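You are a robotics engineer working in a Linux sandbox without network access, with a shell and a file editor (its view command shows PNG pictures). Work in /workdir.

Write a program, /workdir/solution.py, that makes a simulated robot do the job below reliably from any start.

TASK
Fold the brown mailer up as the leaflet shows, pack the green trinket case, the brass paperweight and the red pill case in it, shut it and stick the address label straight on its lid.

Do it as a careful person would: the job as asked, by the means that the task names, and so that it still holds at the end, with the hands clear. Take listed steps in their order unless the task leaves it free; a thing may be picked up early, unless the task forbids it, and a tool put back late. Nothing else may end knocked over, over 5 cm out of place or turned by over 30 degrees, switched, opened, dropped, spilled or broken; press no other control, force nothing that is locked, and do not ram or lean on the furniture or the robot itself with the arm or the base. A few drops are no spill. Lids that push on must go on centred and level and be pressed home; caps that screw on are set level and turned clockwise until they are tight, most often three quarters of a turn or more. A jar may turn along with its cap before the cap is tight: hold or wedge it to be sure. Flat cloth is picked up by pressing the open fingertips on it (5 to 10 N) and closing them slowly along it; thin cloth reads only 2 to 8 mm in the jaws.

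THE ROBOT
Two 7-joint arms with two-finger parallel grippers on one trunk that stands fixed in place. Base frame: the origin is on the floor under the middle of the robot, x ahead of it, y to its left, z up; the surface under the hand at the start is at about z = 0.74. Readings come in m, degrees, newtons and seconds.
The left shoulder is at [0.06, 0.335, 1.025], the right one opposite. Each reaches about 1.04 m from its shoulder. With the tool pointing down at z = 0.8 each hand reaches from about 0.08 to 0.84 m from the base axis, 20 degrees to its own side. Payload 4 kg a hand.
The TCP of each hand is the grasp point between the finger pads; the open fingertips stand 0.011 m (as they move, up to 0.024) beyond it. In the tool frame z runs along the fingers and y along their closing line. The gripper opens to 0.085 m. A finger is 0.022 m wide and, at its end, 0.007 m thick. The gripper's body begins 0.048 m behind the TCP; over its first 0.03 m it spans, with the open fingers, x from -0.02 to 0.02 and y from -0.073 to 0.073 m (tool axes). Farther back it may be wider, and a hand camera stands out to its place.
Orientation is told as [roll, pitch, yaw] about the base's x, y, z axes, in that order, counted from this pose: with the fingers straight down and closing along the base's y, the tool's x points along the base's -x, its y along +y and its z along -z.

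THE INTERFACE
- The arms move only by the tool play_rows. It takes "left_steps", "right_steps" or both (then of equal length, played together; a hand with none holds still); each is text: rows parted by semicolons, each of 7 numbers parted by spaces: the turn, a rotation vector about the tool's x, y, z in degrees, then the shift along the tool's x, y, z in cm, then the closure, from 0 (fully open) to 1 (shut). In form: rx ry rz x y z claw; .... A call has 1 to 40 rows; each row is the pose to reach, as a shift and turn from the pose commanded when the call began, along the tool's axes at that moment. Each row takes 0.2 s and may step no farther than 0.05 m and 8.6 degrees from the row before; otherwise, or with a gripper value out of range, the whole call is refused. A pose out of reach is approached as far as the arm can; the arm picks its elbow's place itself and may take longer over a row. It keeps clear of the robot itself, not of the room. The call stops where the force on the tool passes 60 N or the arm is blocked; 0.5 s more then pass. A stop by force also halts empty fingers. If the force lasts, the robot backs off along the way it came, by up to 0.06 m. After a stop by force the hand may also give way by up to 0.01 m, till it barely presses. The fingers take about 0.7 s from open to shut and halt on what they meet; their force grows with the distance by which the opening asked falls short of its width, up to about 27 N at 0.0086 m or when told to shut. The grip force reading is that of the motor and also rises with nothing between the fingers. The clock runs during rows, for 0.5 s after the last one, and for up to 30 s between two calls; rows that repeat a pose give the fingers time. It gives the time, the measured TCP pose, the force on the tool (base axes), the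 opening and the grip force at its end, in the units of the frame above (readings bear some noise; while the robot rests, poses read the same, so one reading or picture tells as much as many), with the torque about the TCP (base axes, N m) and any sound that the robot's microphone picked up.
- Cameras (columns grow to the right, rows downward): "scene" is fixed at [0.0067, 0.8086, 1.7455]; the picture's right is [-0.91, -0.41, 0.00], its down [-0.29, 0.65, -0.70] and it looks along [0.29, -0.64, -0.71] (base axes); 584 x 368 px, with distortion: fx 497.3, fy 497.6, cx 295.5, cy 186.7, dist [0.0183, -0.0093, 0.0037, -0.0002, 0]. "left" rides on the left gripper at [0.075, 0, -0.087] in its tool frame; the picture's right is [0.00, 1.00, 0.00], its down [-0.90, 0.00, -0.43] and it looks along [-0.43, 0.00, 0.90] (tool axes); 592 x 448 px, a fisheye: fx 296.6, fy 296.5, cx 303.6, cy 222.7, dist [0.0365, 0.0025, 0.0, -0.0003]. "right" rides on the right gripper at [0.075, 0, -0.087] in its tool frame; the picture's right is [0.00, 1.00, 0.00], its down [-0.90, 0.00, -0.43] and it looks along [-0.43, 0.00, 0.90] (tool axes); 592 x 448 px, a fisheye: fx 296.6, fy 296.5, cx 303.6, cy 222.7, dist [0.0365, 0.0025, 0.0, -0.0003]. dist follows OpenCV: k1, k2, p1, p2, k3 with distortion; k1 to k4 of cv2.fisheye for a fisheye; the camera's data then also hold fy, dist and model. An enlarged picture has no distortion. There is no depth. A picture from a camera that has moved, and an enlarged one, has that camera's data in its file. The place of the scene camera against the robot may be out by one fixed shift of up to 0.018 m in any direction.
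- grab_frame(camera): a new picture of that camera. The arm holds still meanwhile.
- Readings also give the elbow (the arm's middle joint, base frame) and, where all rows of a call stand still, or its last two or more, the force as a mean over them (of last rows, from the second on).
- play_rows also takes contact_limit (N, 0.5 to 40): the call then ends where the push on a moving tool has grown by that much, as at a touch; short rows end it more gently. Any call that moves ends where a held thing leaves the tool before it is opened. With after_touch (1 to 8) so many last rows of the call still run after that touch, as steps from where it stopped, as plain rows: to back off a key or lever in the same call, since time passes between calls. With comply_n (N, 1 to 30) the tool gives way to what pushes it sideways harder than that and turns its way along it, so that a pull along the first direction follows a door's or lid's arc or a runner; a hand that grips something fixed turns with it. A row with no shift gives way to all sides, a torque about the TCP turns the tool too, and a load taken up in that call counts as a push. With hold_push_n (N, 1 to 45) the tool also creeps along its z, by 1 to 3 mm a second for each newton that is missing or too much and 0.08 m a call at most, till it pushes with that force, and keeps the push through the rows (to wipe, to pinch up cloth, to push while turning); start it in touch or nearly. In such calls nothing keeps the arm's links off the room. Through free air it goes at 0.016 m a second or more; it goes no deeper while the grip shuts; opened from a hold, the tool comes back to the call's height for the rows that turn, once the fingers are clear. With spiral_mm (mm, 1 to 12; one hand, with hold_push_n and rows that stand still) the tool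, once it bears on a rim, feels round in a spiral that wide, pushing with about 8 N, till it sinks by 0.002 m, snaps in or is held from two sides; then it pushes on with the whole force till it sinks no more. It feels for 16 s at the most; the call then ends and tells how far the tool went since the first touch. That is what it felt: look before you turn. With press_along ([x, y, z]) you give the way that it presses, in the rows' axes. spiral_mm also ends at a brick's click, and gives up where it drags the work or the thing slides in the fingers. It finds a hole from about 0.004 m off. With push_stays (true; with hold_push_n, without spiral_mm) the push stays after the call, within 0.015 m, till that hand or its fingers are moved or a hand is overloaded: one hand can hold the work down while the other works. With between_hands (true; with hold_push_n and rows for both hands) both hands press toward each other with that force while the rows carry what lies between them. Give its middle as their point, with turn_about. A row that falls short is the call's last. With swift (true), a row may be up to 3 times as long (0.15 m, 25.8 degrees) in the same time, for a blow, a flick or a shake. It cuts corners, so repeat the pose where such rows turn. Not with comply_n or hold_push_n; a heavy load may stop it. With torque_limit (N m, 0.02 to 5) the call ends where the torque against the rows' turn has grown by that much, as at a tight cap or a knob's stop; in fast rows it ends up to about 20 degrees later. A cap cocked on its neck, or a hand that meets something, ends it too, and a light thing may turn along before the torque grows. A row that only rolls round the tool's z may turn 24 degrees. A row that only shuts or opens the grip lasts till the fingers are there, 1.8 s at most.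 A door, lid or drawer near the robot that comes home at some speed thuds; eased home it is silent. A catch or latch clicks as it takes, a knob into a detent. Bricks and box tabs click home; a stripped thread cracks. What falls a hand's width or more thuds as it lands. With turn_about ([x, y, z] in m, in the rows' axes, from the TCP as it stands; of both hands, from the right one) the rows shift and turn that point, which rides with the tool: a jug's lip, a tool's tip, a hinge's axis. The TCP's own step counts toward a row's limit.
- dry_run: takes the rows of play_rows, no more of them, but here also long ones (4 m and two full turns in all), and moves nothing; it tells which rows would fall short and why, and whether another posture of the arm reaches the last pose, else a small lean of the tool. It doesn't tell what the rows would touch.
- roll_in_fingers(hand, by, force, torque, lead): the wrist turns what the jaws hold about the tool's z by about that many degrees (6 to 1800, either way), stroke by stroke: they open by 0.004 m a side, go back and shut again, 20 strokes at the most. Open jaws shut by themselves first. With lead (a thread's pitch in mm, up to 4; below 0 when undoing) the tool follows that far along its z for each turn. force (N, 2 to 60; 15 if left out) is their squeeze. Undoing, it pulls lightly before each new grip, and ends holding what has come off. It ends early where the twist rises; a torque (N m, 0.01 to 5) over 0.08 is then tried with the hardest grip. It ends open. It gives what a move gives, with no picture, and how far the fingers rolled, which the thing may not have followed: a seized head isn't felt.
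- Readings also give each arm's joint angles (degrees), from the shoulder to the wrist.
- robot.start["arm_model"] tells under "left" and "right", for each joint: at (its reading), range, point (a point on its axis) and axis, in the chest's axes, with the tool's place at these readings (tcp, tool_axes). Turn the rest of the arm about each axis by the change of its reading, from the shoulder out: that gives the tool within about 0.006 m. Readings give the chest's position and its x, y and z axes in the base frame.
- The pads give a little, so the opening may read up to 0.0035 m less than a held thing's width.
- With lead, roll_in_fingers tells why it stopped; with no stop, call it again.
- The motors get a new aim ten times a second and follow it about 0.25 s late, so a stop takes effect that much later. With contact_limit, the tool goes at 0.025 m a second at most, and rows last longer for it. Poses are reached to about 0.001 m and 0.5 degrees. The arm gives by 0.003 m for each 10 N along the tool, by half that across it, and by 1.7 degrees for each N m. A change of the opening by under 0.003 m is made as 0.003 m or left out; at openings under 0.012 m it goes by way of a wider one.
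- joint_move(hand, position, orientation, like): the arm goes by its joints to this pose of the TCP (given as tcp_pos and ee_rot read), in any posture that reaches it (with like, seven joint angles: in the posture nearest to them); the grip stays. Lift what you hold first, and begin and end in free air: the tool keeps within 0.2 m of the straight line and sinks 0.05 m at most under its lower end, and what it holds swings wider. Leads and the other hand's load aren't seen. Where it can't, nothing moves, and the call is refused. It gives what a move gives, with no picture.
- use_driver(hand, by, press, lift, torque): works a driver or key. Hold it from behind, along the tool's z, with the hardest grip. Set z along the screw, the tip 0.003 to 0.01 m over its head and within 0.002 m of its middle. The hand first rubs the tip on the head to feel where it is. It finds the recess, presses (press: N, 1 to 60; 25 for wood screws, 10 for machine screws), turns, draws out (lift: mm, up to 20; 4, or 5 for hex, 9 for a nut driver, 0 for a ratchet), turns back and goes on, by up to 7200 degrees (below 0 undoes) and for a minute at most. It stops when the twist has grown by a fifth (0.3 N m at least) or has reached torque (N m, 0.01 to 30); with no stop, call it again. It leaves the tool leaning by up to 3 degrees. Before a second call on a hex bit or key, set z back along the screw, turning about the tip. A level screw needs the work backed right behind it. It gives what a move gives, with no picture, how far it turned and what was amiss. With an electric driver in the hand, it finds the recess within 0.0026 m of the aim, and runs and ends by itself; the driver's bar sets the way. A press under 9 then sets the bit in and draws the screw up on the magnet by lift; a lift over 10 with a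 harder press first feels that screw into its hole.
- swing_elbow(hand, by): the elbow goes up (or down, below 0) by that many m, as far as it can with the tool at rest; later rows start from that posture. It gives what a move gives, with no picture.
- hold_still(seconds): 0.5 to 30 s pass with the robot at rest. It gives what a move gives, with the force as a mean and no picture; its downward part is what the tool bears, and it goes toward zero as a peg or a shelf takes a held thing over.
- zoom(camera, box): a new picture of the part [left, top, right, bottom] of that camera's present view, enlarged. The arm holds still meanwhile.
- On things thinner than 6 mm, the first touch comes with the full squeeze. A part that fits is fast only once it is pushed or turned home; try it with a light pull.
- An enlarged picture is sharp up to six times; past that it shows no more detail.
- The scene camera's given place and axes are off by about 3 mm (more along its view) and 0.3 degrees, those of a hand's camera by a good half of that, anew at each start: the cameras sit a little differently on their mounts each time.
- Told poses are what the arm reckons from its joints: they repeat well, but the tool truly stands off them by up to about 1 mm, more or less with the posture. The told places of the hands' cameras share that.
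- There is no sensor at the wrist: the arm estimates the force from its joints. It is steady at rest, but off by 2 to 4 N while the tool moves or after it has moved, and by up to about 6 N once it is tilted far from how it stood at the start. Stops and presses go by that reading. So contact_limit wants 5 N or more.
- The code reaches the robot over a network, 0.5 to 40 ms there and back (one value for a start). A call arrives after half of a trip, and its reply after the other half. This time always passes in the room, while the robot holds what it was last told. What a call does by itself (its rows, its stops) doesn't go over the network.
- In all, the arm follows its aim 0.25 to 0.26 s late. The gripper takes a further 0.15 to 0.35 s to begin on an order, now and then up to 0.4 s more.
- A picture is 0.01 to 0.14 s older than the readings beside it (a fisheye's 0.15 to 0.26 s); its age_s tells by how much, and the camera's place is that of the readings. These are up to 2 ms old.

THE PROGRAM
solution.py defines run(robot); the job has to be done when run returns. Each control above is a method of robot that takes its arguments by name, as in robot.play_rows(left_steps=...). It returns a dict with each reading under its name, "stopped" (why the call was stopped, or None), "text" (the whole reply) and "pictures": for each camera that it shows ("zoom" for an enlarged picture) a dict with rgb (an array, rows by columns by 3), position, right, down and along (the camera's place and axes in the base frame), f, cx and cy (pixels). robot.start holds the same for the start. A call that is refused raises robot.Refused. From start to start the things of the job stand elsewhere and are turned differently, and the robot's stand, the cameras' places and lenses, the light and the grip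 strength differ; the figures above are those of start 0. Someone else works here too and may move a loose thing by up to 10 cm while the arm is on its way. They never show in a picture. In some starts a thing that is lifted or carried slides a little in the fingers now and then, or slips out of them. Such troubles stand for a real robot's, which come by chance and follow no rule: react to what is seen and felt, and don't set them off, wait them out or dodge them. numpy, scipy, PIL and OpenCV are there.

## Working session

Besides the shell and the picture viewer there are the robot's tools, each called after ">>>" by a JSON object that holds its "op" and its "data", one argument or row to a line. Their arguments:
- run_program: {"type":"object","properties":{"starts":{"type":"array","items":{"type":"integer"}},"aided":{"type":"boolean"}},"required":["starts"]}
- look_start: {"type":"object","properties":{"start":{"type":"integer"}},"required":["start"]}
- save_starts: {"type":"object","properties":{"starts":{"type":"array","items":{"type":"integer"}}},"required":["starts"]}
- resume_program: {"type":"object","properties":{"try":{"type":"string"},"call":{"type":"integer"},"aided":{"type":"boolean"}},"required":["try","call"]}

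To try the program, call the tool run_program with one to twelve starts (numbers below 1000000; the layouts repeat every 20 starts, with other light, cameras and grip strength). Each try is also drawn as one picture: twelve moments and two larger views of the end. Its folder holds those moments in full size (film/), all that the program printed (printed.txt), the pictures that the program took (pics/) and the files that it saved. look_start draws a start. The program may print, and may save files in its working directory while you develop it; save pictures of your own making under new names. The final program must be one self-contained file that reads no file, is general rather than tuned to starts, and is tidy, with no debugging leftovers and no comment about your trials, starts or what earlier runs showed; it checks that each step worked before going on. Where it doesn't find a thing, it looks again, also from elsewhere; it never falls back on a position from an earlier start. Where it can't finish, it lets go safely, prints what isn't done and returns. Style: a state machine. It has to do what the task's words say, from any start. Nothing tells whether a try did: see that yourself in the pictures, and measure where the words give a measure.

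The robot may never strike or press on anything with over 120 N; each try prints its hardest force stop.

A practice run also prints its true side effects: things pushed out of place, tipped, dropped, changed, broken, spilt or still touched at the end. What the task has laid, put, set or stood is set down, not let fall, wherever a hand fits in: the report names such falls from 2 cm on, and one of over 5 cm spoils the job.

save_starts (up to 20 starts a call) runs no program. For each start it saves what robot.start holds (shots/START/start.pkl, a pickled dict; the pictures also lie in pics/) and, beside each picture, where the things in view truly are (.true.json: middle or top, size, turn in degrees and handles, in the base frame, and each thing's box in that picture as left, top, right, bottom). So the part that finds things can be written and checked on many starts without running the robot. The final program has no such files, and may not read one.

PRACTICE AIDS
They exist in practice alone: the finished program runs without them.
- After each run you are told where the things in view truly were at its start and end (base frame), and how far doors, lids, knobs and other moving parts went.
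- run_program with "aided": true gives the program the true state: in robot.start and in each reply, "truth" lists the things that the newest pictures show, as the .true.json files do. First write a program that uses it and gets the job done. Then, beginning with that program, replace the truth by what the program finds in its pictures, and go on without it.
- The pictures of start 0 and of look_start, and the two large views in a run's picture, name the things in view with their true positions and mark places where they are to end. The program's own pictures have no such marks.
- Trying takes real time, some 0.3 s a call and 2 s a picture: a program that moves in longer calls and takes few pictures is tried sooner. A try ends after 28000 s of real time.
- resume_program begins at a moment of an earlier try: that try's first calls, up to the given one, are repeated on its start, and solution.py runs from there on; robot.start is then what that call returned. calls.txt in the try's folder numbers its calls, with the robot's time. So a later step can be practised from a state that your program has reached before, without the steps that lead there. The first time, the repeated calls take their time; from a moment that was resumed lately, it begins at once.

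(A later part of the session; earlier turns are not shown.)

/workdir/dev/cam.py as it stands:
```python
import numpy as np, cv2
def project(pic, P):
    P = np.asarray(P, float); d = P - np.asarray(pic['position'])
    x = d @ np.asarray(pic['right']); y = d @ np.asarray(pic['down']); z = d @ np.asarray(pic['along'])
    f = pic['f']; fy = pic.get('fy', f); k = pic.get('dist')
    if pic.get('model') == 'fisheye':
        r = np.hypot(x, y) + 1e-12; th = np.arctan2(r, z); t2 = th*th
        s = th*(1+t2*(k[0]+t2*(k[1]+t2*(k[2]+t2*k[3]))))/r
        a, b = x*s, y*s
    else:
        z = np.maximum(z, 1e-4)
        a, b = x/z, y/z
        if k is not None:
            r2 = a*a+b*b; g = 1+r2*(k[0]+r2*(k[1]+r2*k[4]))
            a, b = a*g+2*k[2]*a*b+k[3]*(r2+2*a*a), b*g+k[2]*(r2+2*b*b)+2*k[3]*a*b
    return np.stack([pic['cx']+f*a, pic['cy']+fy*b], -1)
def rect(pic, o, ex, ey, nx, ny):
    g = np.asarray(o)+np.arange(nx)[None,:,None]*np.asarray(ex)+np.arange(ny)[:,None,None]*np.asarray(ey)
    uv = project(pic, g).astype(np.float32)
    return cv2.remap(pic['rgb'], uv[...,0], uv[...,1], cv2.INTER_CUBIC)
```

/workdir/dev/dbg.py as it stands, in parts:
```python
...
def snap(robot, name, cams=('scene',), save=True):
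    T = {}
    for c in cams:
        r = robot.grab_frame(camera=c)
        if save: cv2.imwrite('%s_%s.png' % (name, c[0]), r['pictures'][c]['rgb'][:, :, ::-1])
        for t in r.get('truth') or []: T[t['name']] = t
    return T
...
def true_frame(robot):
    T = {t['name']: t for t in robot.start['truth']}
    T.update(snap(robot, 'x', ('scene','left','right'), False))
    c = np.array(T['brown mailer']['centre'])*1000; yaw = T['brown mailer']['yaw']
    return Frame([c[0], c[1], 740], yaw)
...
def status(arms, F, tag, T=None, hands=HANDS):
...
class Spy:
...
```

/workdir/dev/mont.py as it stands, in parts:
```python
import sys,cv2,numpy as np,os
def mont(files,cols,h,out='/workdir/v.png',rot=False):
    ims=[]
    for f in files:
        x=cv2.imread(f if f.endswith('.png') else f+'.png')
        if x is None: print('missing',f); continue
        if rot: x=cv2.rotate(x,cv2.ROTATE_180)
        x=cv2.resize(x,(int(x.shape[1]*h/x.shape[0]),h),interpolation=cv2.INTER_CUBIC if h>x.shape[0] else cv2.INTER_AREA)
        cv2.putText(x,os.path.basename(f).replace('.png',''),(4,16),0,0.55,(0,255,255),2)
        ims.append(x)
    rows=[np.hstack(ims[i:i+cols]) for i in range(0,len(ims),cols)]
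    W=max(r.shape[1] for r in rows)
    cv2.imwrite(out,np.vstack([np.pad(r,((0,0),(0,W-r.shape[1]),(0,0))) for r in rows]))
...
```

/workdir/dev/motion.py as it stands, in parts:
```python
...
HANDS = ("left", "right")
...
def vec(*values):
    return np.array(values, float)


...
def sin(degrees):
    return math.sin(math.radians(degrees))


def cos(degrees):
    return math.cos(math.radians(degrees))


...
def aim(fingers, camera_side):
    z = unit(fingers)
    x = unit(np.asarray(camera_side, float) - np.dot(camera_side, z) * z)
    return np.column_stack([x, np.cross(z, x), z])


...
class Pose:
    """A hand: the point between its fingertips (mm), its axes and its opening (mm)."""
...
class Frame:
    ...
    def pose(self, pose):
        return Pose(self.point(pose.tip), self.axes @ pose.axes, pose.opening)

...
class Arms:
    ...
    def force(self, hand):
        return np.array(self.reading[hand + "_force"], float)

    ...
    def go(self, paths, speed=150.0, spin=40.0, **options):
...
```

>>> {"op": "run_program", "data": {
  "starts": [15,1,6],
  "aided": true
}}

```text
start 15: the program ran to its end; ended at 29 s after 21 calls; force stops 0; side effects: order box is still touched; order box front is still touched; picture: runs/007_start15/film.png
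truly, at the start (base frame, m): brown mailer middle [0.482, 0.016, 0.741], turned -90.0 degrees; green trinket case middle [0.529, -0.37, 0.748], turned -72.0 degrees; brown mailer inside top [0.486, 0.016, 0.743], turned -90.0 degrees; brass paperweight middle [0.67, -0.165, 0.748], turned -21.0 degrees; red pill case middle [0.392, -0.294, 0.749], turned -93.0 degrees; address label middle [0.564, 0.278, 0.815], turned -63.0 degrees; brown mailer right inner wall middle [0.481, -0.18, 0.741], turned to 0.0 degrees (shut 90.0, open 0.0); brown mailer left back ear middle [0.566, 0.141, 0.741], turned to 0.0 degrees (shut 90.0, open 0.0); brown mailer right wall top middle [0.481, -0.149, 0.741], turned to 0.0 degrees (shut 90.0, open 0.0); brown mailer left outer wall middle [0.482, 0.149, 0.741], turned to -0.0 degrees (shut 90.0, open 0.0); brown mailer left wall top middle [0.482, 0.181, 0.741], turned to 0.0 degrees (shut 90.0, open 0.0); brown mailer back wall middle [0.567, 0.016, 0.741], turned to -0.0 degrees (shut 90.0, open 0.0); brown mailer right outer wall middle [0.481, -0.116, 0.741], turned to -0.0 degrees (shut 90.0, open 0.0); brown mailer left inner wall middle [0.483, 0.213, 0.741], turned to 0.0 degrees (shut 90.0, open 0.0); brown mailer left lid wing middle [0.652, 0.129, 0.741], turned to 0.0 degrees (shut 90.0, open 0.0); brown mailer right back ear middle [0.565, -0.109, 0.741], turned to 0.0 degrees (shut 90.0, open 0.0)
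truly, at the end (base frame, m): brown mailer middle [0.484, 0.015, 0.741], turned -89.0 degrees; green trinket case middle [0.529, -0.37, 0.748], turned -72.0 degrees; brown mailer inside top [0.488, 0.015, 0.743], turned -89.0 degrees; brass paperweight middle [0.67, -0.165, 0.748], turned -21.0 degrees; red pill case middle [0.392, -0.294, 0.749], turned -93.0 degrees; address label middle [0.564, 0.278, 0.815], turned -63.0 degrees; brown mailer left outer wall middle [0.482, 0.148, 0.742], turned to 0.0 degrees (shut 90.0, open 0.0); brown mailer left back ear middle [0.566, 0.141, 0.742], turned to 0.0 degrees (shut 90.0, open 0.0); brown mailer right front ear middle [0.402, -0.111, 0.742], turned to 0.0 degrees (shut 90.0, open 0.0); brown mailer front wall middle [0.399, 0.014, 0.741], turned to -0.0 degrees (shut 90.0, open 0.0); brown mailer left wall top middle [0.482, 0.18, 0.742], turned to -0.0 degrees (shut 90.0, open 0.0); brown mailer back wall middle [0.57, 0.016, 0.741], turned to 0.0 degrees (shut 90.0, open 0.0); brown mailer left inner wall middle [0.481, 0.212, 0.742], turned to -0.0 degrees (shut 90.0, open 0.0); brown mailer left front ear middle [0.398, 0.139, 0.742], turned to 0.0 degrees (shut 90.0, open 0.0); brown mailer right outer wall middle [0.486, -0.117, 0.742], turned to 0.0 degrees (shut 90.0, open 0.0); brown mailer left lid wing middle [0.653, 0.131, 0.742], turned to 0.0 degrees (shut 90.0, open 0.0)
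truly, parts that move: brown mailer right inner wall turns from 90 (shut) to 0 (open) degrees: 0 at the start, 0 to 0 on the way, 0 at the end; brown mailer left back ear turns from 90 (shut) to 0 (open) degrees: 0 at the start, 0 to 0 on the way, 0 at the end; brown mailer right wall top turns from 90 (shut) to 0 (open) degrees: 0 at the start, 0 to 0 on the way, 0 at the end; brown mailer left outer wall turns from 90 (shut) to 0 (open) degrees: -0 at the start, -0 to -0 on the way, 0 at the end; brown mailer left wall top turns from 90 (shut) to 0 (open) degrees: 0 at the start, 0 to 0 on the way, -0 at the end; brown mailer back wall turns from 90 (shut) to 0 (open) degrees: -0 at the start, -0 to -0 on the way, 0 at the end; brown mailer right outer wall turns from 90 (shut) to 0 (open) degrees: -0 at the start, -0 to -0 on the way, 0 at the end; brown mailer left inner wall turns from 90 (shut) to 0 (open) degrees: 0 at the start, 0 to 0 on the way, -0 at the end

start 1: the program ran to its end; ended at 21 s after 20 calls; force stops 0; side effects: order box is still touched; order box right inner is still touched; picture: runs/007_start1/film.png
truly, at the start (base frame, m): brown mailer middle [0.406, -0.052, 0.741], turned -90.0 degrees; green trinket case middle [0.683, -0.174, 0.748], turned -156.0 degrees; brown mailer inside top [0.41, -0.052, 0.743], turned -90.0 degrees; brass paperweight middle [0.533, -0.248, 0.748], turned -153.0 degrees; red pill case middle [0.405, -0.363, 0.749], turned 32.0 degrees; address label middle [0.468, 0.31, 0.815], turned -89.0 degrees; label dispenser middle [0.543, 0.31, 0.782], turned -89.0 degrees; brown mailer left back ear middle [0.491, 0.073, 0.741], turned to 0.0 degrees (shut 90.0, open 0.0);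 brown mailer left inner wall middle [0.407, 0.145, 0.741], turned to 0.0 degrees (shut 90.0, open 0.0); brown mailer left lid wing middle [0.577, 0.06, 0.741], turned to 0.0 degrees (shut 90.0, open 0.0); brown mailer left wall top middle [0.407, 0.113, 0.741], turned to 0.0 degrees (shut 90.0, open 0.0); brown mailer right inner wall middle [0.404, -0.248, 0.741], turned to 0.0 degrees (shut 90.0, open 0.0); brown mailer right wall top middle [0.405, -0.216, 0.741], turned to 0.0 degrees (shut 90.0, open 0.0); brown mailer left outer wall middle [0.407, 0.081, 0.741], turned to -0.0 degrees (shut 90.0, open 0.0); brown mailer right back ear middle [0.489, -0.177, 0.741], turned to 0.0 degrees (shut 90.0, open 0.0); brown mailer right outer wall middle [0.405, -0.184, 0.741], turned to -0.0 degrees (shut 90.0, open 0.0)
truly, at the end (base frame, m): brown mailer middle [0.415, 0.021, 0.741], turned -93.0 degrees; green trinket case middle [0.683, -0.174, 0.748], turned -156.0 degrees; brown mailer inside top [0.419, 0.021, 0.743], turned -93.0 degrees; brass paperweight middle [0.533, -0.248, 0.748], turned -153.0 degrees; red pill case middle [0.405, -0.363, 0.749], turned 32.0 degrees; address label middle [0.468, 0.31, 0.815], turned -89.0 degrees; brown mailer right inner wall middle [0.406, -0.175, 0.746], turned to 4.4 degrees (shut 90.0, open 0.0); brown mailer right outer wall middle [0.409, -0.111, 0.741], turned to 0.0 degrees (shut 90.0, open 0.0); brown mailer right wall top middle [0.407, -0.143, 0.742], turned to 4.4 degrees (shut 90.0, open 0.0); brown mailer back wall middle [0.5, 0.017, 0.742], turned to 0.0 degrees (shut 90.0, open 0.0); brown mailer front wall middle [0.329, 0.025, 0.742], turned to 0.3 degrees (shut 90.0, open 0.0); brown mailer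 right back ear middle [0.493, -0.107, 0.742], turned to 0.0 degrees (shut 90.0, open 0.0); brown mailer right front ear middle [0.325, -0.1, 0.742], turned to 0.0 degrees (shut 90.0, open 0.0); brown mailer lid middle [0.584, 0.014, 0.742], turned to -0.0 degrees (shut 90.0, open 0.0); brown mailer right lid wing middle [0.58, -0.099, 0.742], turned to 0.0 degrees (shut 90.0, open 0.0); brown mailer left outer wall middle [0.42, 0.154, 0.742], turned to 0.1 degrees (shut 90.0, open 0.0)
truly, parts that move: brown mailer left back ear turns from 90 (shut) to 0 (open) degrees: 0 at the start, 0 to 0 on the way, 0 at the end; brown mailer left inner wall turns from 90 (shut) to 0 (open) degrees: 0 at the start, 0 to 0 on the way, 0 at the end; brown mailer left lid wing turns from 90 (shut) to 0 (open) degrees: 0 at the start, 0 to 0 on the way, 0 at the end; brown mailer left wall top turns from 90 (shut) to 0 (open) degrees: 0 at the start, 0 to 0 on the way, 0 at the end; brown mailer right inner wall turns from 90 (shut) to 0 (open) degrees: 0 at the start, 0 to 23.6 on the way, 4.4 at the end; brown mailer right wall top turns from 90 (shut) to 0 (open) degrees: 0 at the start, 0 to 19.8 on the way, 4.4 at the end; brown mailer left outer wall turns from 90 (shut) to 0 (open) degrees: -0 at the start, -0 to 0.4 on the way, 0.1 at the end; brown mailer right back ear turns from 90 (shut) to 0 (open) degrees: 0 at the start, 0 to 0 on the way, 0 at the end

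start 6: the program ran to its end; ended at 30 s after 30 calls; force stops 0; side effects: none; picture: runs/007_start6/film.png
truly, at the start (base frame, m): brown mailer middle [0.388, 0.025, 0.741], turned -86.0 degrees; green trinket case middle [0.677, -0.188, 0.748], turned -4.0 degrees; brown mailer inside top [0.392, 0.025, 0.743], turned -86.0 degrees; brass paperweight middle [0.372, -0.3, 0.748], turned 105.0 degrees; red pill case middle [0.564, -0.233, 0.749], turned -105.0 degrees; address label middle [0.563, 0.235, 0.815], turned -112.0 degrees; label dispenser middle [0.632, 0.208, 0.782], turned -112.0 degrees; brown mailer left lid wing middle [0.55, 0.15, 0.741], turned to 0.0 degrees (shut 90.0, open 0.0); brown mailer left back ear middle [0.463, 0.156, 0.741], turned to 0.0 degrees (shut 90.0, open 0.0); brown mailer lid middle [0.557, 0.037, 0.741], turned to -0.0 degrees (shut 90.0, open 0.0); brown mailer back wall middle [0.473, 0.031, 0.741], turned to -0.0 degrees (shut 90.0, open 0.0); brown mailer left outer wall middle [0.378, 0.157, 0.741], turned to -0.0 degrees (shut 90.0, open 0.0); brown mailer left wall top middle [0.376, 0.189, 0.741], turned to 0.0 degrees (shut 90.0, open 0.0); brown mailer tuck flap middle [0.637, 0.043, 0.741], turned to -0.0 degrees (shut 90.0, open 0.0); brown mailer left inner wall middle [0.374, 0.221, 0.741], turned to 0.0 degrees (shut 90.0, open 0.0); brown mailer left front ear middle [0.295, 0.143, 0.741], turned to -0.0 degrees (shut 90.0, open 0.0)
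truly, at the end (base frame, m): brown mailer middle [0.388, 0.025, 0.741], turned -86.0 degrees; green trinket case middle [0.677, -0.188, 0.748], turned -4.0 degrees; brown mailer inside top [0.392, 0.025, 0.743], turned -86.0 degrees; brass paperweight middle [0.372, -0.3, 0.748], turned 105.0 degrees; red pill case middle [0.564, -0.233, 0.749], turned -105.0 degrees; address label middle [0.563, 0.235, 0.815], turned -112.0 degrees; brown mailer left outer wall middle [0.378, 0.157, 0.741], turned to -0.0 degrees (shut 90.0, open 0.0); brown mailer front wall middle [0.303, 0.019, 0.741], turned to 0.0 degrees (shut 90.0, open 0.0); brown mailer back wall middle [0.473, 0.031, 0.741], turned to -0.0 degrees (shut 90.0, open 0.0); brown mailer left back ear middle [0.463, 0.156, 0.741], turned to 0.0 degrees (shut 90.0, open 0.0); brown mailer left front ear middle [0.295, 0.143, 0.741], turned to -0.0 degrees (shut 90.0, open 0.0); brown mailer left wall top middle [0.376, 0.189, 0.741], turned to 0.0 degrees (shut 90.0, open 0.0); brown mailer right inner wall middle [0.402, -0.171, 0.741], turned to 0.0 degrees (shut 90.0, open 0.0); brown mailer left inner wall middle [0.374, 0.221, 0.741], turned to 0.0 degrees (shut 90.0, open 0.0); brown mailer right wall top middle [0.4, -0.139, 0.741], turned to 0.0 degrees (shut 90.0, open 0.0); brown mailer right outer wall middle [0.398, -0.107, 0.741], turned to -0.0 degrees (shut 90.0, open 0.0)
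truly, parts that move: brown mailer left lid wing turns from 90 (shut) to 0 (open) degrees: 0 at the start, 0 to 0 on the way, 0 at the end; brown mailer left back ear turns from 90 (shut) to 0 (open) degrees: 0 at the start, 0 to 0 on the way, 0 at the end; brown mailer lid turns from 90 (shut) to 0 (open) degrees: -0 at the start, -0 to -0 on the way, -0 at the end; brown mailer back wall turns from 90 (shut) to 0 (open) degrees: -0 at the start, -0 to -0 on the way, -0 at the end; brown mailer left outer wall turns from 90 (shut) to 0 (open) degrees: -0 at the start, -0 to -0 on the way, -0 at the end; brown mailer left wall top turns from 90 (shut) to 0 (open) degrees: 0 at the start, 0 to 0 on the way, 0 at the end; brown mailer tuck flap turns from 90 (shut) to 0 (open) degrees: -0 at the start, -0 to -0 on the way, -0 at the end; brown mailer left inner wall turns from 90 (shut) to 0 (open) degrees: 0 at the start, 0 to 0 on the way, 0 at the end
```

```bash
cd /workdir; for d in $(ls -d runs/* | tail -3); do echo $d; cat $d/log.txt; tail -3 $d/printed.txt; done
```

```text
runs/007_start1
#4 a t=3 L[0.1 -0.2 99.8] e[0.1 -0.2 -0.2] F[-1.2 0.2 -0.3] R[241.4 -0.2 99.9] e[0.4 -0.2 -0.1] F[0.3 -0.7 2.6]  |406,-52,741 y-90 t0
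#5 b t=4 L[0.6 0. 12. ] e[0.6 0. -0. ] F[-1.2 0.3 0.1] R[241. -0.9 4.9] e[-0. -0.9 -0.1] F[-2.4 -1.6 2.4]  |406,-52,741 y-90 t0
#7 dn t=6 L[0.5 0.1 6. ] e[0.5 0.1 5.5] F[-2.1 -1.5 11.2] R[234.8 -0. -0. ] e[2.3 -0. 0.8] F[5.1 1.8 6. ]  |406,-52,741 y-90 t0
#8 l10 t=7 R[231.9 -0.7 17.6] e[2.7 -0.7 0.1] F[5.4 -0.1 2.4] rO=4 rT=6 rI=6 |406,-51,741 y-91 t0
#9 l24 t=9 R[218.3 -0.6 41.4] e[1.3 -0.6 1. ] F[5. 0.2 3. ] rO=8 rT=16 rI=15 |406,-51,741 y-91 t0
#11 plunge t=10 R[205.8 1. 21.7] e[7.3 1. 2.1] F[12.8 -0.6 6.8] rT=14 rI=13 |409,-32,741 y-91 t0
#12 in t=12 R[156.6 0.8 16.1] e[6.9 0.8 1.4] F[14.5 1.9 6.3] rT=11 rI=10 |414,19,741 y-92 t0
#13 f60 t=13 R[140.5 1.1 35.3] e[7.3 1.1 4.1] F[15.6 0.7 12.1] rT=20 rI=24 |415,22,741 y-93 t0
#14 rel t=14 R[153.8 -0.1 9.8] e[1.3 -0.1 0.7] F[0.9 2.1 4.8] rT=6 rI=6 |415,22,741 y-93 t0
#16 f90 t=16 R[111.4 -0.1 36.8] e[0.6 -0.1 -0.4] F[-1.4 1.4 -0.2] rT=5 rI=6 |415,21,741 y-93 t0
#17 rel t=17 R[152.6 -0.3 8.8] e[0.1 -0.3 -0.3] F[-1.1 1.2 3.5] rT=4 rI=4 |415,21,741 y-93 t0
#18 f110 t=19 R[95.3 -0.6 35.2] e[-0.1 -0.6 0.7] F[1.6 1.3 1. ] rT=5 rI=5 |415,21,741 y-93 t0
#19 rel t=21 R[153. -0.7 9.3] e[0.5 -0.7 0.2] F[-2.4 1.3 2.3] rT=4 rI=4 |415,21,741 y-93 t0
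#20 wait t=21 R[153. -0.7 9.3] e[0.5 -0.7 0.2] F[-2.4 1.3 2.3] rT=4 rI=4 |415,21,741 y-93 t0
runs/007_start15
#4 a t=2 L[-74.1 20.1 100.2] e[0.9 0.1 0.2] F[-1.2 -0.8 -0.5] R[64.6 -131.6 99.6] e[-0.4 -0.1 -0.4] F[-3. 0.6 1.7]  |482,16,741 y-90 t0
#5 b t=3 L[-74.7 20.4 11.5] e[0.3 0.4 -0.5] F[-1.2 -0.8 0.2] R[65.4 -131.3 5.1] e[0.4 0.2 0.1] F[-1.1 -0.1 0.5]  |482,16,741 y-90 t0
#7 dn t=5 L[-74.8 20.9 6.2] e[0.2 0.9 5.7] F[-2.9 -2.2 12.9] R[65.6 -124.2 -0.2] e[0.6 -1.2 0.6] F[-0. -2.8 2.9]  |483,16,741 y-90 t0
#8 l20 t=6 R[65.6 -118.8 16.2] e[0.6 0.2 1. ] F[0.6 0.6 2.7]  |484,15,741 y-89 t0
#9 l35 t=8 R[65.2 -111.1 25.8] e[0.2 -0.1 0.3] F[-0.2 -0.1 2.8]  |484,15,741 y-89 t0
#10 plunge t=9 R[65. -98.9 12.8] e[-0. -0.5 0.1] F[-2.1 1.4 1.9]  |484,15,741 y-89 t0
#11 f60 t=10 R[65.4 -88.1 32.5] e[0.4 -0.1 -0.2] F[-0.6 1.3 0.6]  |484,15,741 y-89 t0
#12 rel t=11 R[65. -101.7 8.8] e[-0. -0.9 0.9] F[-1.4 1.2 1.9]  |484,15,741 y-89 t0
#13 f90 t=13 R[65.9 -65.4 39. ] e[0.9 0.1 0.3] F[-1.4 -0.2 0.9]  |484,15,741 y-89 t0
#14 rel t=14 R[65.3 -102. 8.9] e[0.3 -1.3 1. ] F[-0.6 -1. 5.2]  |484,15,741 y-89 t0
#16 f120 t=16 R[65.6 -42.6 32.2] e[0.6 0.4 -0.5] F[-0.3 0.7 1.5]  |484,15,741 y-89 t0
#17 rel t=18 R[65. -102.1 8.9] e[0. -1.4 1. ] F[-2.7 0.3 5.1]  |484,15,741 y-89 t0
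#18 f150 t=21 R[65.5 -27. 15.8] e[0.5 -0.5 -0.4] F[-2.1 1.9 2.9]  |484,15,741 y-89 t0
#19 rel t=23 R[65.4 -102. 8.8] e[0.4 -1.3 0.9] F[-0.4 -2. 5.1]  |484,15,741 y-89 t0
#21 wait t=29 R[65.4 -102. 8.8] e[0.4 -1.3 0.9] F[-0.3 -2. 5.3]  |484,15,741 y-89 t0
runs/007_start6
cam-Y cam-Y right hand would fall short: row 24, 25, 26, 27, 28, 29, 30, 31, 32, 33, 34, 35, 36, 37, 38, 39, 40 (row 24: the arm would meet the other arm; short by 0.005 m and 0.0 degrees; no clear posture reaches the last pose from here; it does with the tool turned by [-30.0, -2.0, 0.0] degrees about the base axes)
cam-Y cam-X right hand would fall short: row 23, 24, 25, 26, 27, 28, 29, 30, 31, 32, 33, 34, 35, 36, 37, 38, 39, 40 (row 23: the arm would meet the other arm; short by 0.005 m and 0.0 degrees; no clear posture reaches the last pose from here; it does with the tool turned by [-2.0, 30.0, 0.0] degrees about the base axes)
cam-Y tilt30 cam-Y every row is in reach
cam-Y tilt30 cam-X every row is in reach
cam-Y tilt60 cam-X every row is in reach
cam-Y tilt60 cam-Y every row is in reach
cam-X cam-Y right hand would fall short: row 23, 24, 25, 26, 27, 28, 29, 30, 31, 32, 33, 34, 35, 36, 37, 38, 39, 40 (row 23: the arm would meet the other arm; short by 0.005 m and 0.0 degrees; no clear posture reaches the last pose from here; it does with the tool turned by [-30.0, -2.0, 0.0] degrees about the base axes)
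cam-X cam-X right hand would fall short: row 22, 23, 24, 25, 26, 27, 28, 29, 30, 31, 32, 33, 34, 35, 36, 37, 38, 39, 40 (row 22: the arm would meet the other arm; short by 0.004 m and 0.0 degrees; no clear posture reaches the last pose from here; it does with the tool turned by [-2.0, 30.0, 0.0] degrees about the base axes)
cam-X tilt30 cam-Y every row is in reach
cam-X tilt30 cam-X every row is in reach
cam-X tilt60 cam-X every row is in reach
cam-X tilt60 cam-Y every row is in reach
cam+X cam-Y right hand would fall short: row 24, 25, 26, 27, 28, 29, 30, 31, 32, 33, 34, 35, 36, 37, 38, 39, 40 (row 24: the arm would meet the other arm; short by 0.005 m and 0.0 degrees; no clear posture reaches the last pose from here; it does with the tool turned by [-30.0, -2.0, 0.0] degrees about the base axes)
cam+X cam-X right hand would fall short: row 24, 25, 26, 27, 28, 29, 30, 31, 32, 33, 34, 35, 36, 37, 38, 39, 40 (row 24: the arm would meet the other arm; short by 0.005 m and 0.0 degrees; no clear posture reaches the last pose from here; it does with the tool turned by [-2.0, 30.0, 0.0] degrees about the base axes)
cam+X tilt30 cam-Y every row is in reach
cam+X tilt30 cam-X every row is in reach
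cam+X tilt60 cam-X every row is in reach
cam+X tilt60 cam-Y every row is in reach
```

```bash
cd /workdir
cat > dev/e1.py <<'EOF'

def run(robot):
    robot = Spy(robot)
    A = Arms(robot); F = true_frame(robot); P = lambda *a: F.pose(Pose(*a))
    def st(tag, pic=False, hands=('right',)):
        if pic: snap(robot, tag, ('scene',))
        status(A, F, tag, None, hands)
    def finger(hinge, out, r, z, lean, cam):
        zax = -Z*cos(lean) - out*sin(lean); n = -out*cos(lean) + Z*sin(lean)
        return P(hinge + out*r + Z*z - n*11, aim(zax, cam), 0)
    exp = {482:'front', 406:'side'}[round(F.origin[0])]
    hold = aim(vec(sin(40),0,-cos(40)), X)
    hp, w = {'front':((-25,22,0),40), 'side':((0,0,0),80)}[exp]
    hinge, out, L, cam = {'front':(vec(50,-56.5,0), -Y, 58, -Y), 'side':(vec(103,0,0), X, 121, -X)}[exp]
    f = lambda r, z, lean: finger(hinge, out, r, z, lean, cam)
    pol = lambda r, a, lean: f(r*cos(a), r*sin(a), lean)
    hold = aim(vec(sin(35),0,-cos(35)), -X)
    A.go({'left': P(vec(*hp)+Z*100, hold, w), 'right': f(L+6, 100, 0)}, speed=200); st('a', False, HANDS)
    A.go({'left': P(vec(*hp)+Z*12, hold, w), 'right': f(L+6, 5, 0)}, speed=200)
    A.go({'left': P(vec(*hp)-Z*4, hold, w), 'right': [f(L+6, -0.8, 0), f(L+6, -0.8, 0), f(L-4, -0.8, 0)]}, speed=30); st('dn', True, HANDS)
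    if exp == 'front':
        A.go({'right': [pol(L-4, a, 0) for a in (4,8,12,16,20)]}, speed=30); st('l20')
        A.go({'right': [pol(L-4, a, 0) for a in (27,34,41,48,55)]}, speed=40); st('l55', True)
        A.go({'right': [pol(L+12, 55, 0)]}, speed=40); st('rel')
        A.go({'right': [pol(L+25, 30, 20), pol(L+15, 14, 45), pol(42, 24, 45)]}, speed=80); st('under', True)
        for a in (70,90,110,130):
            A.go({'right': [pol(42, b, 45) for b in list(range(30, a, 15))+[a]]}, speed=100); st('f%d'%a, a in (110,))
            A.go({'right': [pol(42, b, 45) for b in range(a, 29, -30)]+[pol(42,24,45)]}, speed=120); st('rel')
        A.reading = robot.hold_still(seconds=8); st('wait', True)
    if exp == 'side':
        A.go({'right': [f(r, z, 0) for r,z in ((117,4),(117,8),(116,16),(113,28),(107,40))]}, speed=40); st('l40')
        A.go({'right': [f(r, z, 0) for r,z in ((100,50),(92,59),(82,68))]}, speed=40); st('l68', True)
        A.go({'right': [f(92,80,0)]}, speed=60); st('rel')
        A.go({'right': [f(140,70,20), f(135,16,45), f(100,16,45)]}, speed=120); st('under', True)
        A.go({'right': [f(70,16,45), pol(45, 30, 45)]}, speed=80); st('in')
        for a in (70,90,110):
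            A.go({'right': [pol(45, b, 45) for b in list(range(30, a, 15))+[a]]}, speed=100); st('f%d'%a, a in (90,))
            A.go({'right': [pol(45, b, 45) for b in range(a, 29, -30)]+[pol(45,24,45)]}, speed=120); st('rel')
        A.reading = robot.hold_still(seconds=8); st('wait', True)
EOF
cat dev/motion.py dev/dbg.py dev/e1.py > solution.py
```

```text
(no output)
```

>>> {"op": "run_program", "data": {
  "starts": [15,1],
  "aided": true
}}

```text
start 15: the program ran to its end; ended at 34 s after 24 calls; force stops 0; side effects: none; picture: runs/008_start15/film.png
truly, at the start (base frame, m): brown mailer middle [0.482, 0.016, 0.741], turned -90.0 degrees; green trinket case middle [0.529, -0.37, 0.748], turned -72.0 degrees; brown mailer inside top [0.486, 0.016, 0.743], turned -90.0 degrees; brass paperweight middle [0.67, -0.165, 0.748], turned -21.0 degrees; red pill case middle [0.392, -0.294, 0.749], turned -93.0 degrees; address label middle [0.564, 0.278, 0.815], turned -63.0 degrees; brown mailer right inner wall middle [0.481, -0.18, 0.741], turned to 0.0 degrees (shut 90.0, open 0.0); brown mailer left back ear middle [0.566, 0.141, 0.741], turned to 0.0 degrees (shut 90.0, open 0.0); brown mailer right wall top middle [0.481, -0.149, 0.741], turned to 0.0 degrees (shut 90.0, open 0.0); brown mailer left outer wall middle [0.482, 0.149, 0.741], turned to -0.0 degrees (shut 90.0, open 0.0); brown mailer left wall top middle [0.482, 0.181, 0.741], turned to 0.0 degrees (shut 90.0, open 0.0); brown mailer back wall middle [0.567, 0.016, 0.741], turned to -0.0 degrees (shut 90.0, open 0.0); brown mailer right outer wall middle [0.481, -0.116, 0.741], turned to -0.0 degrees (shut 90.0, open 0.0); brown mailer left inner wall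 middle [0.483, 0.213, 0.741], turned to 0.0 degrees (shut 90.0, open 0.0); brown mailer left lid wing middle [0.652, 0.129, 0.741], turned to 0.0 degrees (shut 90.0, open 0.0); brown mailer right back ear middle [0.565, -0.109, 0.741], turned to 0.0 degrees (shut 90.0, open 0.0)
truly, at the end (base frame, m): brown mailer middle [0.482, 0.016, 0.741], turned -90.0 degrees; green trinket case middle [0.529, -0.37, 0.748], turned -72.0 degrees; brown mailer inside top [0.486, 0.016, 0.743], turned -90.0 degrees; brass paperweight middle [0.67, -0.165, 0.748], turned -21.0 degrees; red pill case middle [0.392, -0.294, 0.749], turned -93.0 degrees; address label middle [0.564, 0.278, 0.815], turned -63.0 degrees; brown mailer right front ear middle [0.397, -0.108, 0.741], turned to -0.0 degrees (shut 90.0, open 0.0); brown mailer front wall middle [0.396, 0.017, 0.741], turned to 0.0 degrees (shut 90.0, open 0.0); brown mailer back wall middle [0.567, 0.016, 0.741], turned to -0.0 degrees (shut 90.0, open 0.0); brown mailer left outer wall middle [0.482, 0.149, 0.741], turned to -0.0 degrees (shut 90.0, open 0.0); brown mailer left back ear middle [0.566, 0.141, 0.741], turned to 0.0 degrees (shut 90.0, open 0.0); brown mailer left wall top middle [0.482, 0.181, 0.741], turned to 0.0 degrees (shut 90.0, open 0.0); brown mailer right outer wall middle [0.481, -0.116, 0.741], turned to -0.0 degrees (shut 90.0, open 0.0); brown mailer left front ear middle [0.398, 0.141, 0.741], turned to -0.0 degrees (shut 90.0, open 0.0); brown mailer right wall top middle [0.481, -0.149, 0.741], turned to 0.0 degrees (shut 90.0, open 0.0); brown mailer left inner wall middle [0.483, 0.213, 0.741], turned to 0.0 degrees (shut 90.0, open 0.0)
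truly, parts that move: brown mailer right inner wall turns from 90 (shut) to 0 (open) degrees: 0 at the start, 0 to 0 on the way, 0 at the end; brown mailer left back ear turns from 90 (shut) to 0 (open) degrees: 0 at the start, 0 to 0 on the way, 0 at the end; brown mailer right wall top turns from 90 (shut) to 0 (open) degrees: 0 at the start, 0 to 0 on the way, 0 at the end; brown mailer left outer wall turns from 90 (shut) to 0 (open) degrees: -0 at the start, -0 to -0 on the way, -0 at the end; brown mailer left wall top turns from 90 (shut) to 0 (open) degrees: 0 at the start, 0 to 0 on the way, 0 at the end; brown mailer back wall turns from 90 (shut) to 0 (open) degrees: -0 at the start, -0 to -0 on the way, -0 at the end; brown mailer right outer wall turns from 90 (shut) to 0 (open) degrees: -0 at the start, -0 to -0 on the way, -0 at the end; brown mailer left inner wall turns from 90 (shut) to 0 (open) degrees: 0 at the start, 0 to 0 on the way, 0 at the end

start 1: the program ran to its end; ended at 32 s after 23 calls; force stops 0; side effects: order box is still touched; picture: runs/008_start1/film.png
truly, at the start (base frame, m): brown mailer middle [0.406, -0.052, 0.741], turned -90.0 degrees; green trinket case middle [0.683, -0.174, 0.748], turned -156.0 degrees; brown mailer inside top [0.41, -0.052, 0.743], turned -90.0 degrees; brass paperweight middle [0.533, -0.248, 0.748], turned -153.0 degrees; red pill case middle [0.405, -0.363, 0.749], turned 32.0 degrees; address label middle [0.468, 0.31, 0.815], turned -89.0 degrees; label dispenser middle [0.543, 0.31, 0.782], turned -89.0 degrees; brown mailer left back ear middle [0.491, 0.073, 0.741], turned to 0.0 degrees (shut 90.0, open 0.0); brown mailer left inner wall middle [0.407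, 0.145, 0.741], turned to 0.0 degrees (shut 90.0, open 0.0); brown mailer left lid wing middle [0.577, 0.06, 0.741], turned to 0.0 degrees (shut 90.0, open 0.0); brown mailer left wall top middle [0.407, 0.113, 0.741], turned to 0.0 degrees (shut 90.0, open 0.0); brown mailer right inner wall middle [0.404, -0.248, 0.741], turned to 0.0 degrees (shut 90.0, open 0.0); brown mailer right wall top middle [0.405, -0.216, 0.741], turned to 0.0 degrees (shut 90.0, open 0.0); brown mailer left outer wall middle [0.407, 0.081, 0.741], turned to -0.0 degrees (shut 90.0, open 0.0); brown mailer right back ear middle [0.489, -0.177, 0.741], turned to 0.0 degrees (shut 90.0, open 0.0); brown mailer right outer wall middle [0.405, -0.184, 0.741], turned to -0.0 degrees (shut 90.0, open 0.0)
truly, at the end (base frame, m): brown mailer middle [0.406, -0.051, 0.741], turned -90.0 degrees; green trinket case middle [0.683, -0.174, 0.748], turned -156.0 degrees; brown mailer inside top [0.41, -0.051, 0.743], turned -90.0 degrees; brass paperweight middle [0.533, -0.248, 0.748], turned -153.0 degrees; red pill case middle [0.405, -0.363, 0.749], turned 32.0 degrees; address label middle [0.468, 0.31, 0.815], turned -89.0 degrees; brown mailer right wall top middle [0.405, -0.216, 0.742], turned to 7.4 degrees (shut 90.0, open 0.0); brown mailer right inner wall middle [0.405, -0.247, 0.745], turned to -1.5 degrees (shut 90.0, open 0.0); brown mailer right outer wall middle [0.405, -0.183, 0.741], turned to 0.0 degrees (shut 90.0, open 0.0); brown mailer front wall middle [0.321, -0.05, 0.742], turned to 0.1 degrees (shut 90.0, open 0.0); brown mailer back wall middle [0.492, -0.051, 0.742], turned to 0.0 degrees (shut 90.0, open 0.0); brown mailer right back ear middle [0.49, -0.176,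 0.742], turned to 0.0 degrees (shut 90.0, open 0.0); brown mailer right front ear middle [0.321, -0.175, 0.742], turned to 0.0 degrees (shut 90.0, open 0.0); brown mailer left outer wall middle [0.407, 0.082, 0.742], turned to 0.2 degrees (shut 90.0, open 0.0); brown mailer left back ear middle [0.491, 0.073, 0.742], turned to 0.1 degrees (shut 90.0, open 0.0); brown mailer left front ear middle [0.323, 0.074, 0.742], turned to 0.1 degrees (shut 90.0, open 0.0)
truly, parts that move: brown mailer left back ear turns from 90 (shut) to 0 (open) degrees: 0 at the start, 0 to 0.1 on the way, 0.1 at the end; brown mailer left inner wall turns from 90 (shut) to 0 (open) degrees: 0 at the start, 0 to 0 on the way, 0 at the end; brown mailer left lid wing turns from 90 (shut) to 0 (open) degrees: 0 at the start, 0 to 0 on the way, 0 at the end; brown mailer left wall top turns from 90 (shut) to 0 (open) degrees: 0 at the start, 0 to 0 on the way, 0 at the end; brown mailer right inner wall turns from 90 (shut) to 0 (open) degrees: 0 at the start, -3.9 to 14.8 on the way, -1.5 at the end; brown mailer right wall top turns from 90 (shut) to 0 (open) degrees: 0 at the start, 0 to 16.4 on the way, 7.4 at the end; brown mailer left outer wall turns from 90 (shut) to 0 (open) degrees: -0 at the start, -0 to 0.2 on the way, 0.2 at the end; brown mailer right back ear turns from 90 (shut) to 0 (open) degrees: 0 at the start, 0 to 0 on the way, 0 at the end
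```

```bash
cd /workdir; for d in $(ls -d runs/* | tail -2); do echo $d; cat $d/log.txt; tail -3 $d/printed.txt; done
```

```text
runs/008_start1
#4 a t=4 L[0.8 0. 99.7] e[0.8 0. -0.3] F[-1.4 -1.3 0.3] w79.2 R[241.7 0. 100.3] e[0.7 0. 0.3] F[0.9 -0.6 0.9]  |406,-52,741 y-90 t0
#7 dn t=7 L[1.4 0.3 7.7] e[1.4 0.3 11.7] F[-4. -3. 21.8] w83.2 R[235. -0.9 -0. ] e[4. -0.9 0.8] F[7.4 -2.5 2.2]  |406,-52,741 y-90 t0
#8 l40 t=9 R[224. -0.8 40.7] e[3. -0.8 0.7] F[7.3 -0. 3.8] rO=5 rT=16 rI=15 |406,-52,741 y-90 t0
#10 l68 t=11 R[196.1 -0.4 68.5] e[0.1 -0.4 0.5] F[-0.2 0. 0.4] rT=8 rI=-2 |406,-52,741 y-90 t0
#11 rel t=12 R[206.2 -0.5 80.2] e[0.2 -0.5 0.2] F[-0.3 0.2 1.4] rT=8 rI=-2 |406,-52,741 y-90 t0
#13 under t=14 R[216.6 0.3 9.3] e[5.8 0.3 1.1] F[10.9 -0.6 6.6] rT=4 rI=-4 |406,-51,741 y-90 t0
#14 in t=15 R[149.8 -1.1 14.6] e[0. -1.1 -0.1] F[0.1 1.4 3.1] rT=7 rI=-2 |406,-51,741 y-90 t0
#15 f70 t=16 R[126.5 -0.6 34.7] e[0.3 -0.6 0.2] F[-0.3 1.1 -0.1] rT=7 rI=-2 |406,-51,741 y-90 t0
#16 rel t=18 R[152.2 -0.9 10.8] e[0.3 -0.9 0.3] F[-1.6 0.3 1.5] rT=7 rI=-2 |406,-51,741 y-90 t0
#18 f90 t=19 R[110.8 -0.7 37.7] e[-0. -0.7 0.5] F[1.1 2. 1.2] rT=7 rI=-2 |406,-51,741 y-90 t0
#19 rel t=20 R[152.2 -0.6 10.6] e[0.3 -0.6 0.1] F[-2.3 -1.6 1.3] rT=7 rI=-2 |406,-51,741 y-90 t0
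#20 f110 t=22 R[95.1 -0.6 35.5] e[-0.3 -0.6 1. ] F[-0.4 1.1 2.8] rT=7 rI=-2 |406,-51,741 y-90 t0
#21 rel t=24 R[151.6 -0.8 10.9] e[-0.3 -0.8 0.4] F[-0.1 1.3 4.4] rT=7 rI=-2 |406,-51,741 y-90 t0
#23 wait t=32 R[152.2 -0.3 11. ] e[0.3 -0.3 0.4] F[-1.1 1. 4.2] rT=7 rI=-2 |406,-51,741 y-90 t0
runs/008_start15
   #4 play_rows ['left hand out of reach, approached as far as the arm can: row 11 (row 11: joint 7 at its end (1 is at the shoulder); short by 0.01 m and 5.0 degrees)']
#4 a t=4 L[-33.9 26.1 122.9] e[-8.9 4.1 22.9] F[-0.4 -0.4 1.1] w43.5 R[67.1 -120.7 113.6] e[17.1 10.8 13.6] F[-0.8 -0.8 1. ] w7.1  |482,16,741 y-90 t0
   #5 play_rows ['left hand out of reach, approached as far as the arm can: row 2 (row 2: joint 7 at its end (1 is at the shoulder); short by 0.016 m and 0.0 degrees)']
#7 dn t=6 L[-38.3 22.2 64.7] e[-13.3 0.2 68.7] F[0.1 0.9 0.9] w39.4 R[67.2 -110.5 44.5] e[17.2 11. 45.3] F[-1.2 1. 1.1]  |482,16,741 y-90 t0
#8 l20 t=8 R[67.5 -106.6 63.9] e[17.5 11.7 45.4] F[-1.2 0.3 1.6]  |482,16,741 y-90 t0
#10 l55 t=9 R[67. -86.9 90.5] e[17. 11.6 46.2] F[-2.5 1.6 2.2]  |482,16,741 y-90 t0
#11 rel t=10 R[66.8 -96.2 102.7] e[16.8 11.5 45.3] F[-2.2 0.5 2.8]  |482,16,741 y-90 t0
#13 under t=13 R[67.4 -91.1 54.5] e[17.4 11.6 45.2] F[1.1 0.4 0.7]  |482,16,741 y-90 t0
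#14 f70 t=15 R[67.4 -67. 77.1] e[17.4 11.7 45.5] F[-1.3 1.6 -0.2]  |482,16,741 y-90 t0
#15 rel t=16 R[67.3 -91.4 54.4] e[17.3 11.3 45.1] F[-2.7 2. 1.2]  |482,16,741 y-90 t0
#16 f90 t=17 R[67.6 -52. 80.1] e[17.6 12.3 45.9] F[-2. 1.5 1. ]  |482,16,741 y-90 t0
#17 rel t=18 R[67.8 -91.2 54.5] e[17.8 11.5 45.2] F[-1.7 0.6 2.8]  |482,16,741 y-90 t0
#19 f110 t=20 R[67.2 -38.2 77.2] e[17.2 11.7 45.5] F[-3. 1.3 2.3]  |482,16,741 y-90 t0
#20 rel t=22 R[67.2 -91.5 54.6] e[17.2 11.2 45.3] F[-1. 0.7 1.8]  |482,16,741 y-90 t0
#21 f130 t=24 R[67.3 -25.9 69.2] e[17.3 11.4 44.8] F[-0.4 1.2 2.1]  |482,16,741 y-90 t0
#22 rel t=25 R[67.4 -91.6 55. ] e[17.4 11.1 45.7] F[-1.5 2.7 2. ]  |482,16,741 y-90 t0
#24 wait t=34 R[67.3 -91.5 54.9] e[17.3 11.2 45.6] F[-1.4 2.7 2.1]  |482,16,741 y-90 t0
```

```bash
cd /workdir; cat > dev/lay.py <<'EOF'
import json,pickle,sys,numpy as np
def load(s):
    T={}
    for c in ['scene','left','right']:
        for t in json.load(open(f'/workdir/shots/{s}/pics/000_{c}.true.json'))['things']: T[t['name']]=t
    return pickle.load(open(f'/workdir/shots/{s}/start.pkl','rb')),T
EOF
python3 - <<'EOF'
import sys; sys.path.insert(0,'/workdir/dev')
from cam import *; from lay import *
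ims=[]
for s in range(20):
    st,T=load(s); m=T['brown mailer']; a=np.radians(m['yaw']); U=np.array([np.cos(a),np.sin(a),0]); V=np.array([-np.sin(a),np.cos(a),0])
    c=np.array(m['centre']); sc=0.0025
    o=c-0.5*U+0.5*V
    L=rect(st['pictures']['left'],o,sc*U,-sc*V,400,340); R=rect(st['pictures']['right'],o,sc*U,-sc*V,400,340)
    im=L.copy(); im[:,280:]=R[:,280:]; im=im[:,:,::-1].copy()
    px=lambda p:(int((np.array(p)-o)@U/sc),int(-(np.array(p)-o)@V/sc))
    for y in (0.335,-0.335): cv2.circle(im,px([0.06,y,0.74]),6,(0,0,255),-1)
    for v in (-0.1,-0.15,-0.2,-0.25): cv2.line(im,px(c+v*V-0.02*U),px(c+v*V+0.02*U),(0,255,0),1)
    cv2.putText(im,str(s),(5,25),0,0.9,(0,255,255),2); ims.append(im)
    loc=lambda n:np.round([(np.array(T[n]['centre'])-c)@U*1000,(np.array(T[n]['centre'])-c)@V*1000]).astype(int).tolist()
    sh=[np.round([(np.array([0.06,y,0.741])-c)@U*1000,(np.array([0.06,y,0.741])-c)@V*1000]).astype(int).tolist() for y in (0.335,-0.335)]
    print(s,'sh',sh,'label',loc('address label'),T['address label']['yaw']-m['yaw'],'g',loc('green trinket case'),'b',loc('brass paperweight'),'r',loc('red pill case'))
cv2.imwrite('/workdir/v.png',np.vstack([np.hstack(ims[i*5:i*5+5]) for i in range(4)]))
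EOF
```

```text
0 sh [[-505, -120], [44, -504]] label [-255, 234] -52.0 g [286, 16] b [284, -187] r [131, -226]
1 sh [[-387, -346], [283, -346]] label [-362, 62] 1.0 g [122, 277] b [196, 127] r [311, -1]
2 sh [[-409, -203], [177, -528]] label [-325, 82] -33.0 g [197, -170] b [347, -55] r [320, 65]
3 sh [[-278, -282], [391, -259]] label [-256, 124] 39.0 g [376, -4] b [238, 167] r [352, 106]
4 sh [[-267, -334], [395, -439]] label [-275, -35] 19.0 g [227, 186] b [289, -142] r [270, 28]
5 sh [[-522, -219], [90, -491]] label [-333, 65] -11.0 g [281, -9] b [233, -165] r [123, -162]
6 sh [[-332, -306], [336, -352]] label [-197, 189] -26.0 g [233, 273] b [323, -39] r [270, 158]
7 sh [[-579, -112], [-44, -515]] label [-153, 257] -7.0 g [276, 64] b [189, -145] r [149, -250]
8 sh [[-153, -353], [517, -353]] label [-229, 70] -7.0 g [239, 221] b [326, 60] r [442, -45]
9 sh [[-377, -453], [288, -535]] label [-286, 114] -22.0 g [270, 24] b [387, -111] r [327, -196]
10 sh [[-244, -534], [414, -406]] label [-210, 65] 37.0 g [235, 175] b [445, 73] r [336, 2]
11 sh [[-532, -431], [136, -490]] label [-259, 139] -3.0 g [321, -24] b [332, 86] r [219, -147]
12 sh [[-237, -479], [415, -328]] label [-242, 118] -17.0 g [153, 318] b [388, 171] r [274, -33]
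13 sh [[-363, -464], [302, -546]] label [-310, 78] -30.0 g [344, 103] b [281, 17] r [388, -178]
14 sh [[-168, -470], [465, -252]] label [-283, 98] 32.0 g [239, 99] b [299, 197] r [123, 326]
15 sh [[-319, -422], [351, -422]] label [-262, 82] 27.0 g [386, 47] b [181, 188] r [310, -90]
16 sh [[-501, -292], [139, -488]] label [-274, 164] 0.0 g [324, 51] b [271, -50] r [293, -162]
17 sh [[-430, -335], [230, -452]] label [-328, -54] -28.0 g [252, -82] b [397, -83] r [262, 104]
18 sh [[-444, -268], [177, -519]] label [-184, 259] -15.0 g [252, -206] b [317, -64] r [313, 129]
19 sh [[-543, -112], [31, -457]] label [-229, 207] -46.0 g [275, -15] b [289, -120] r [364, -45]
```

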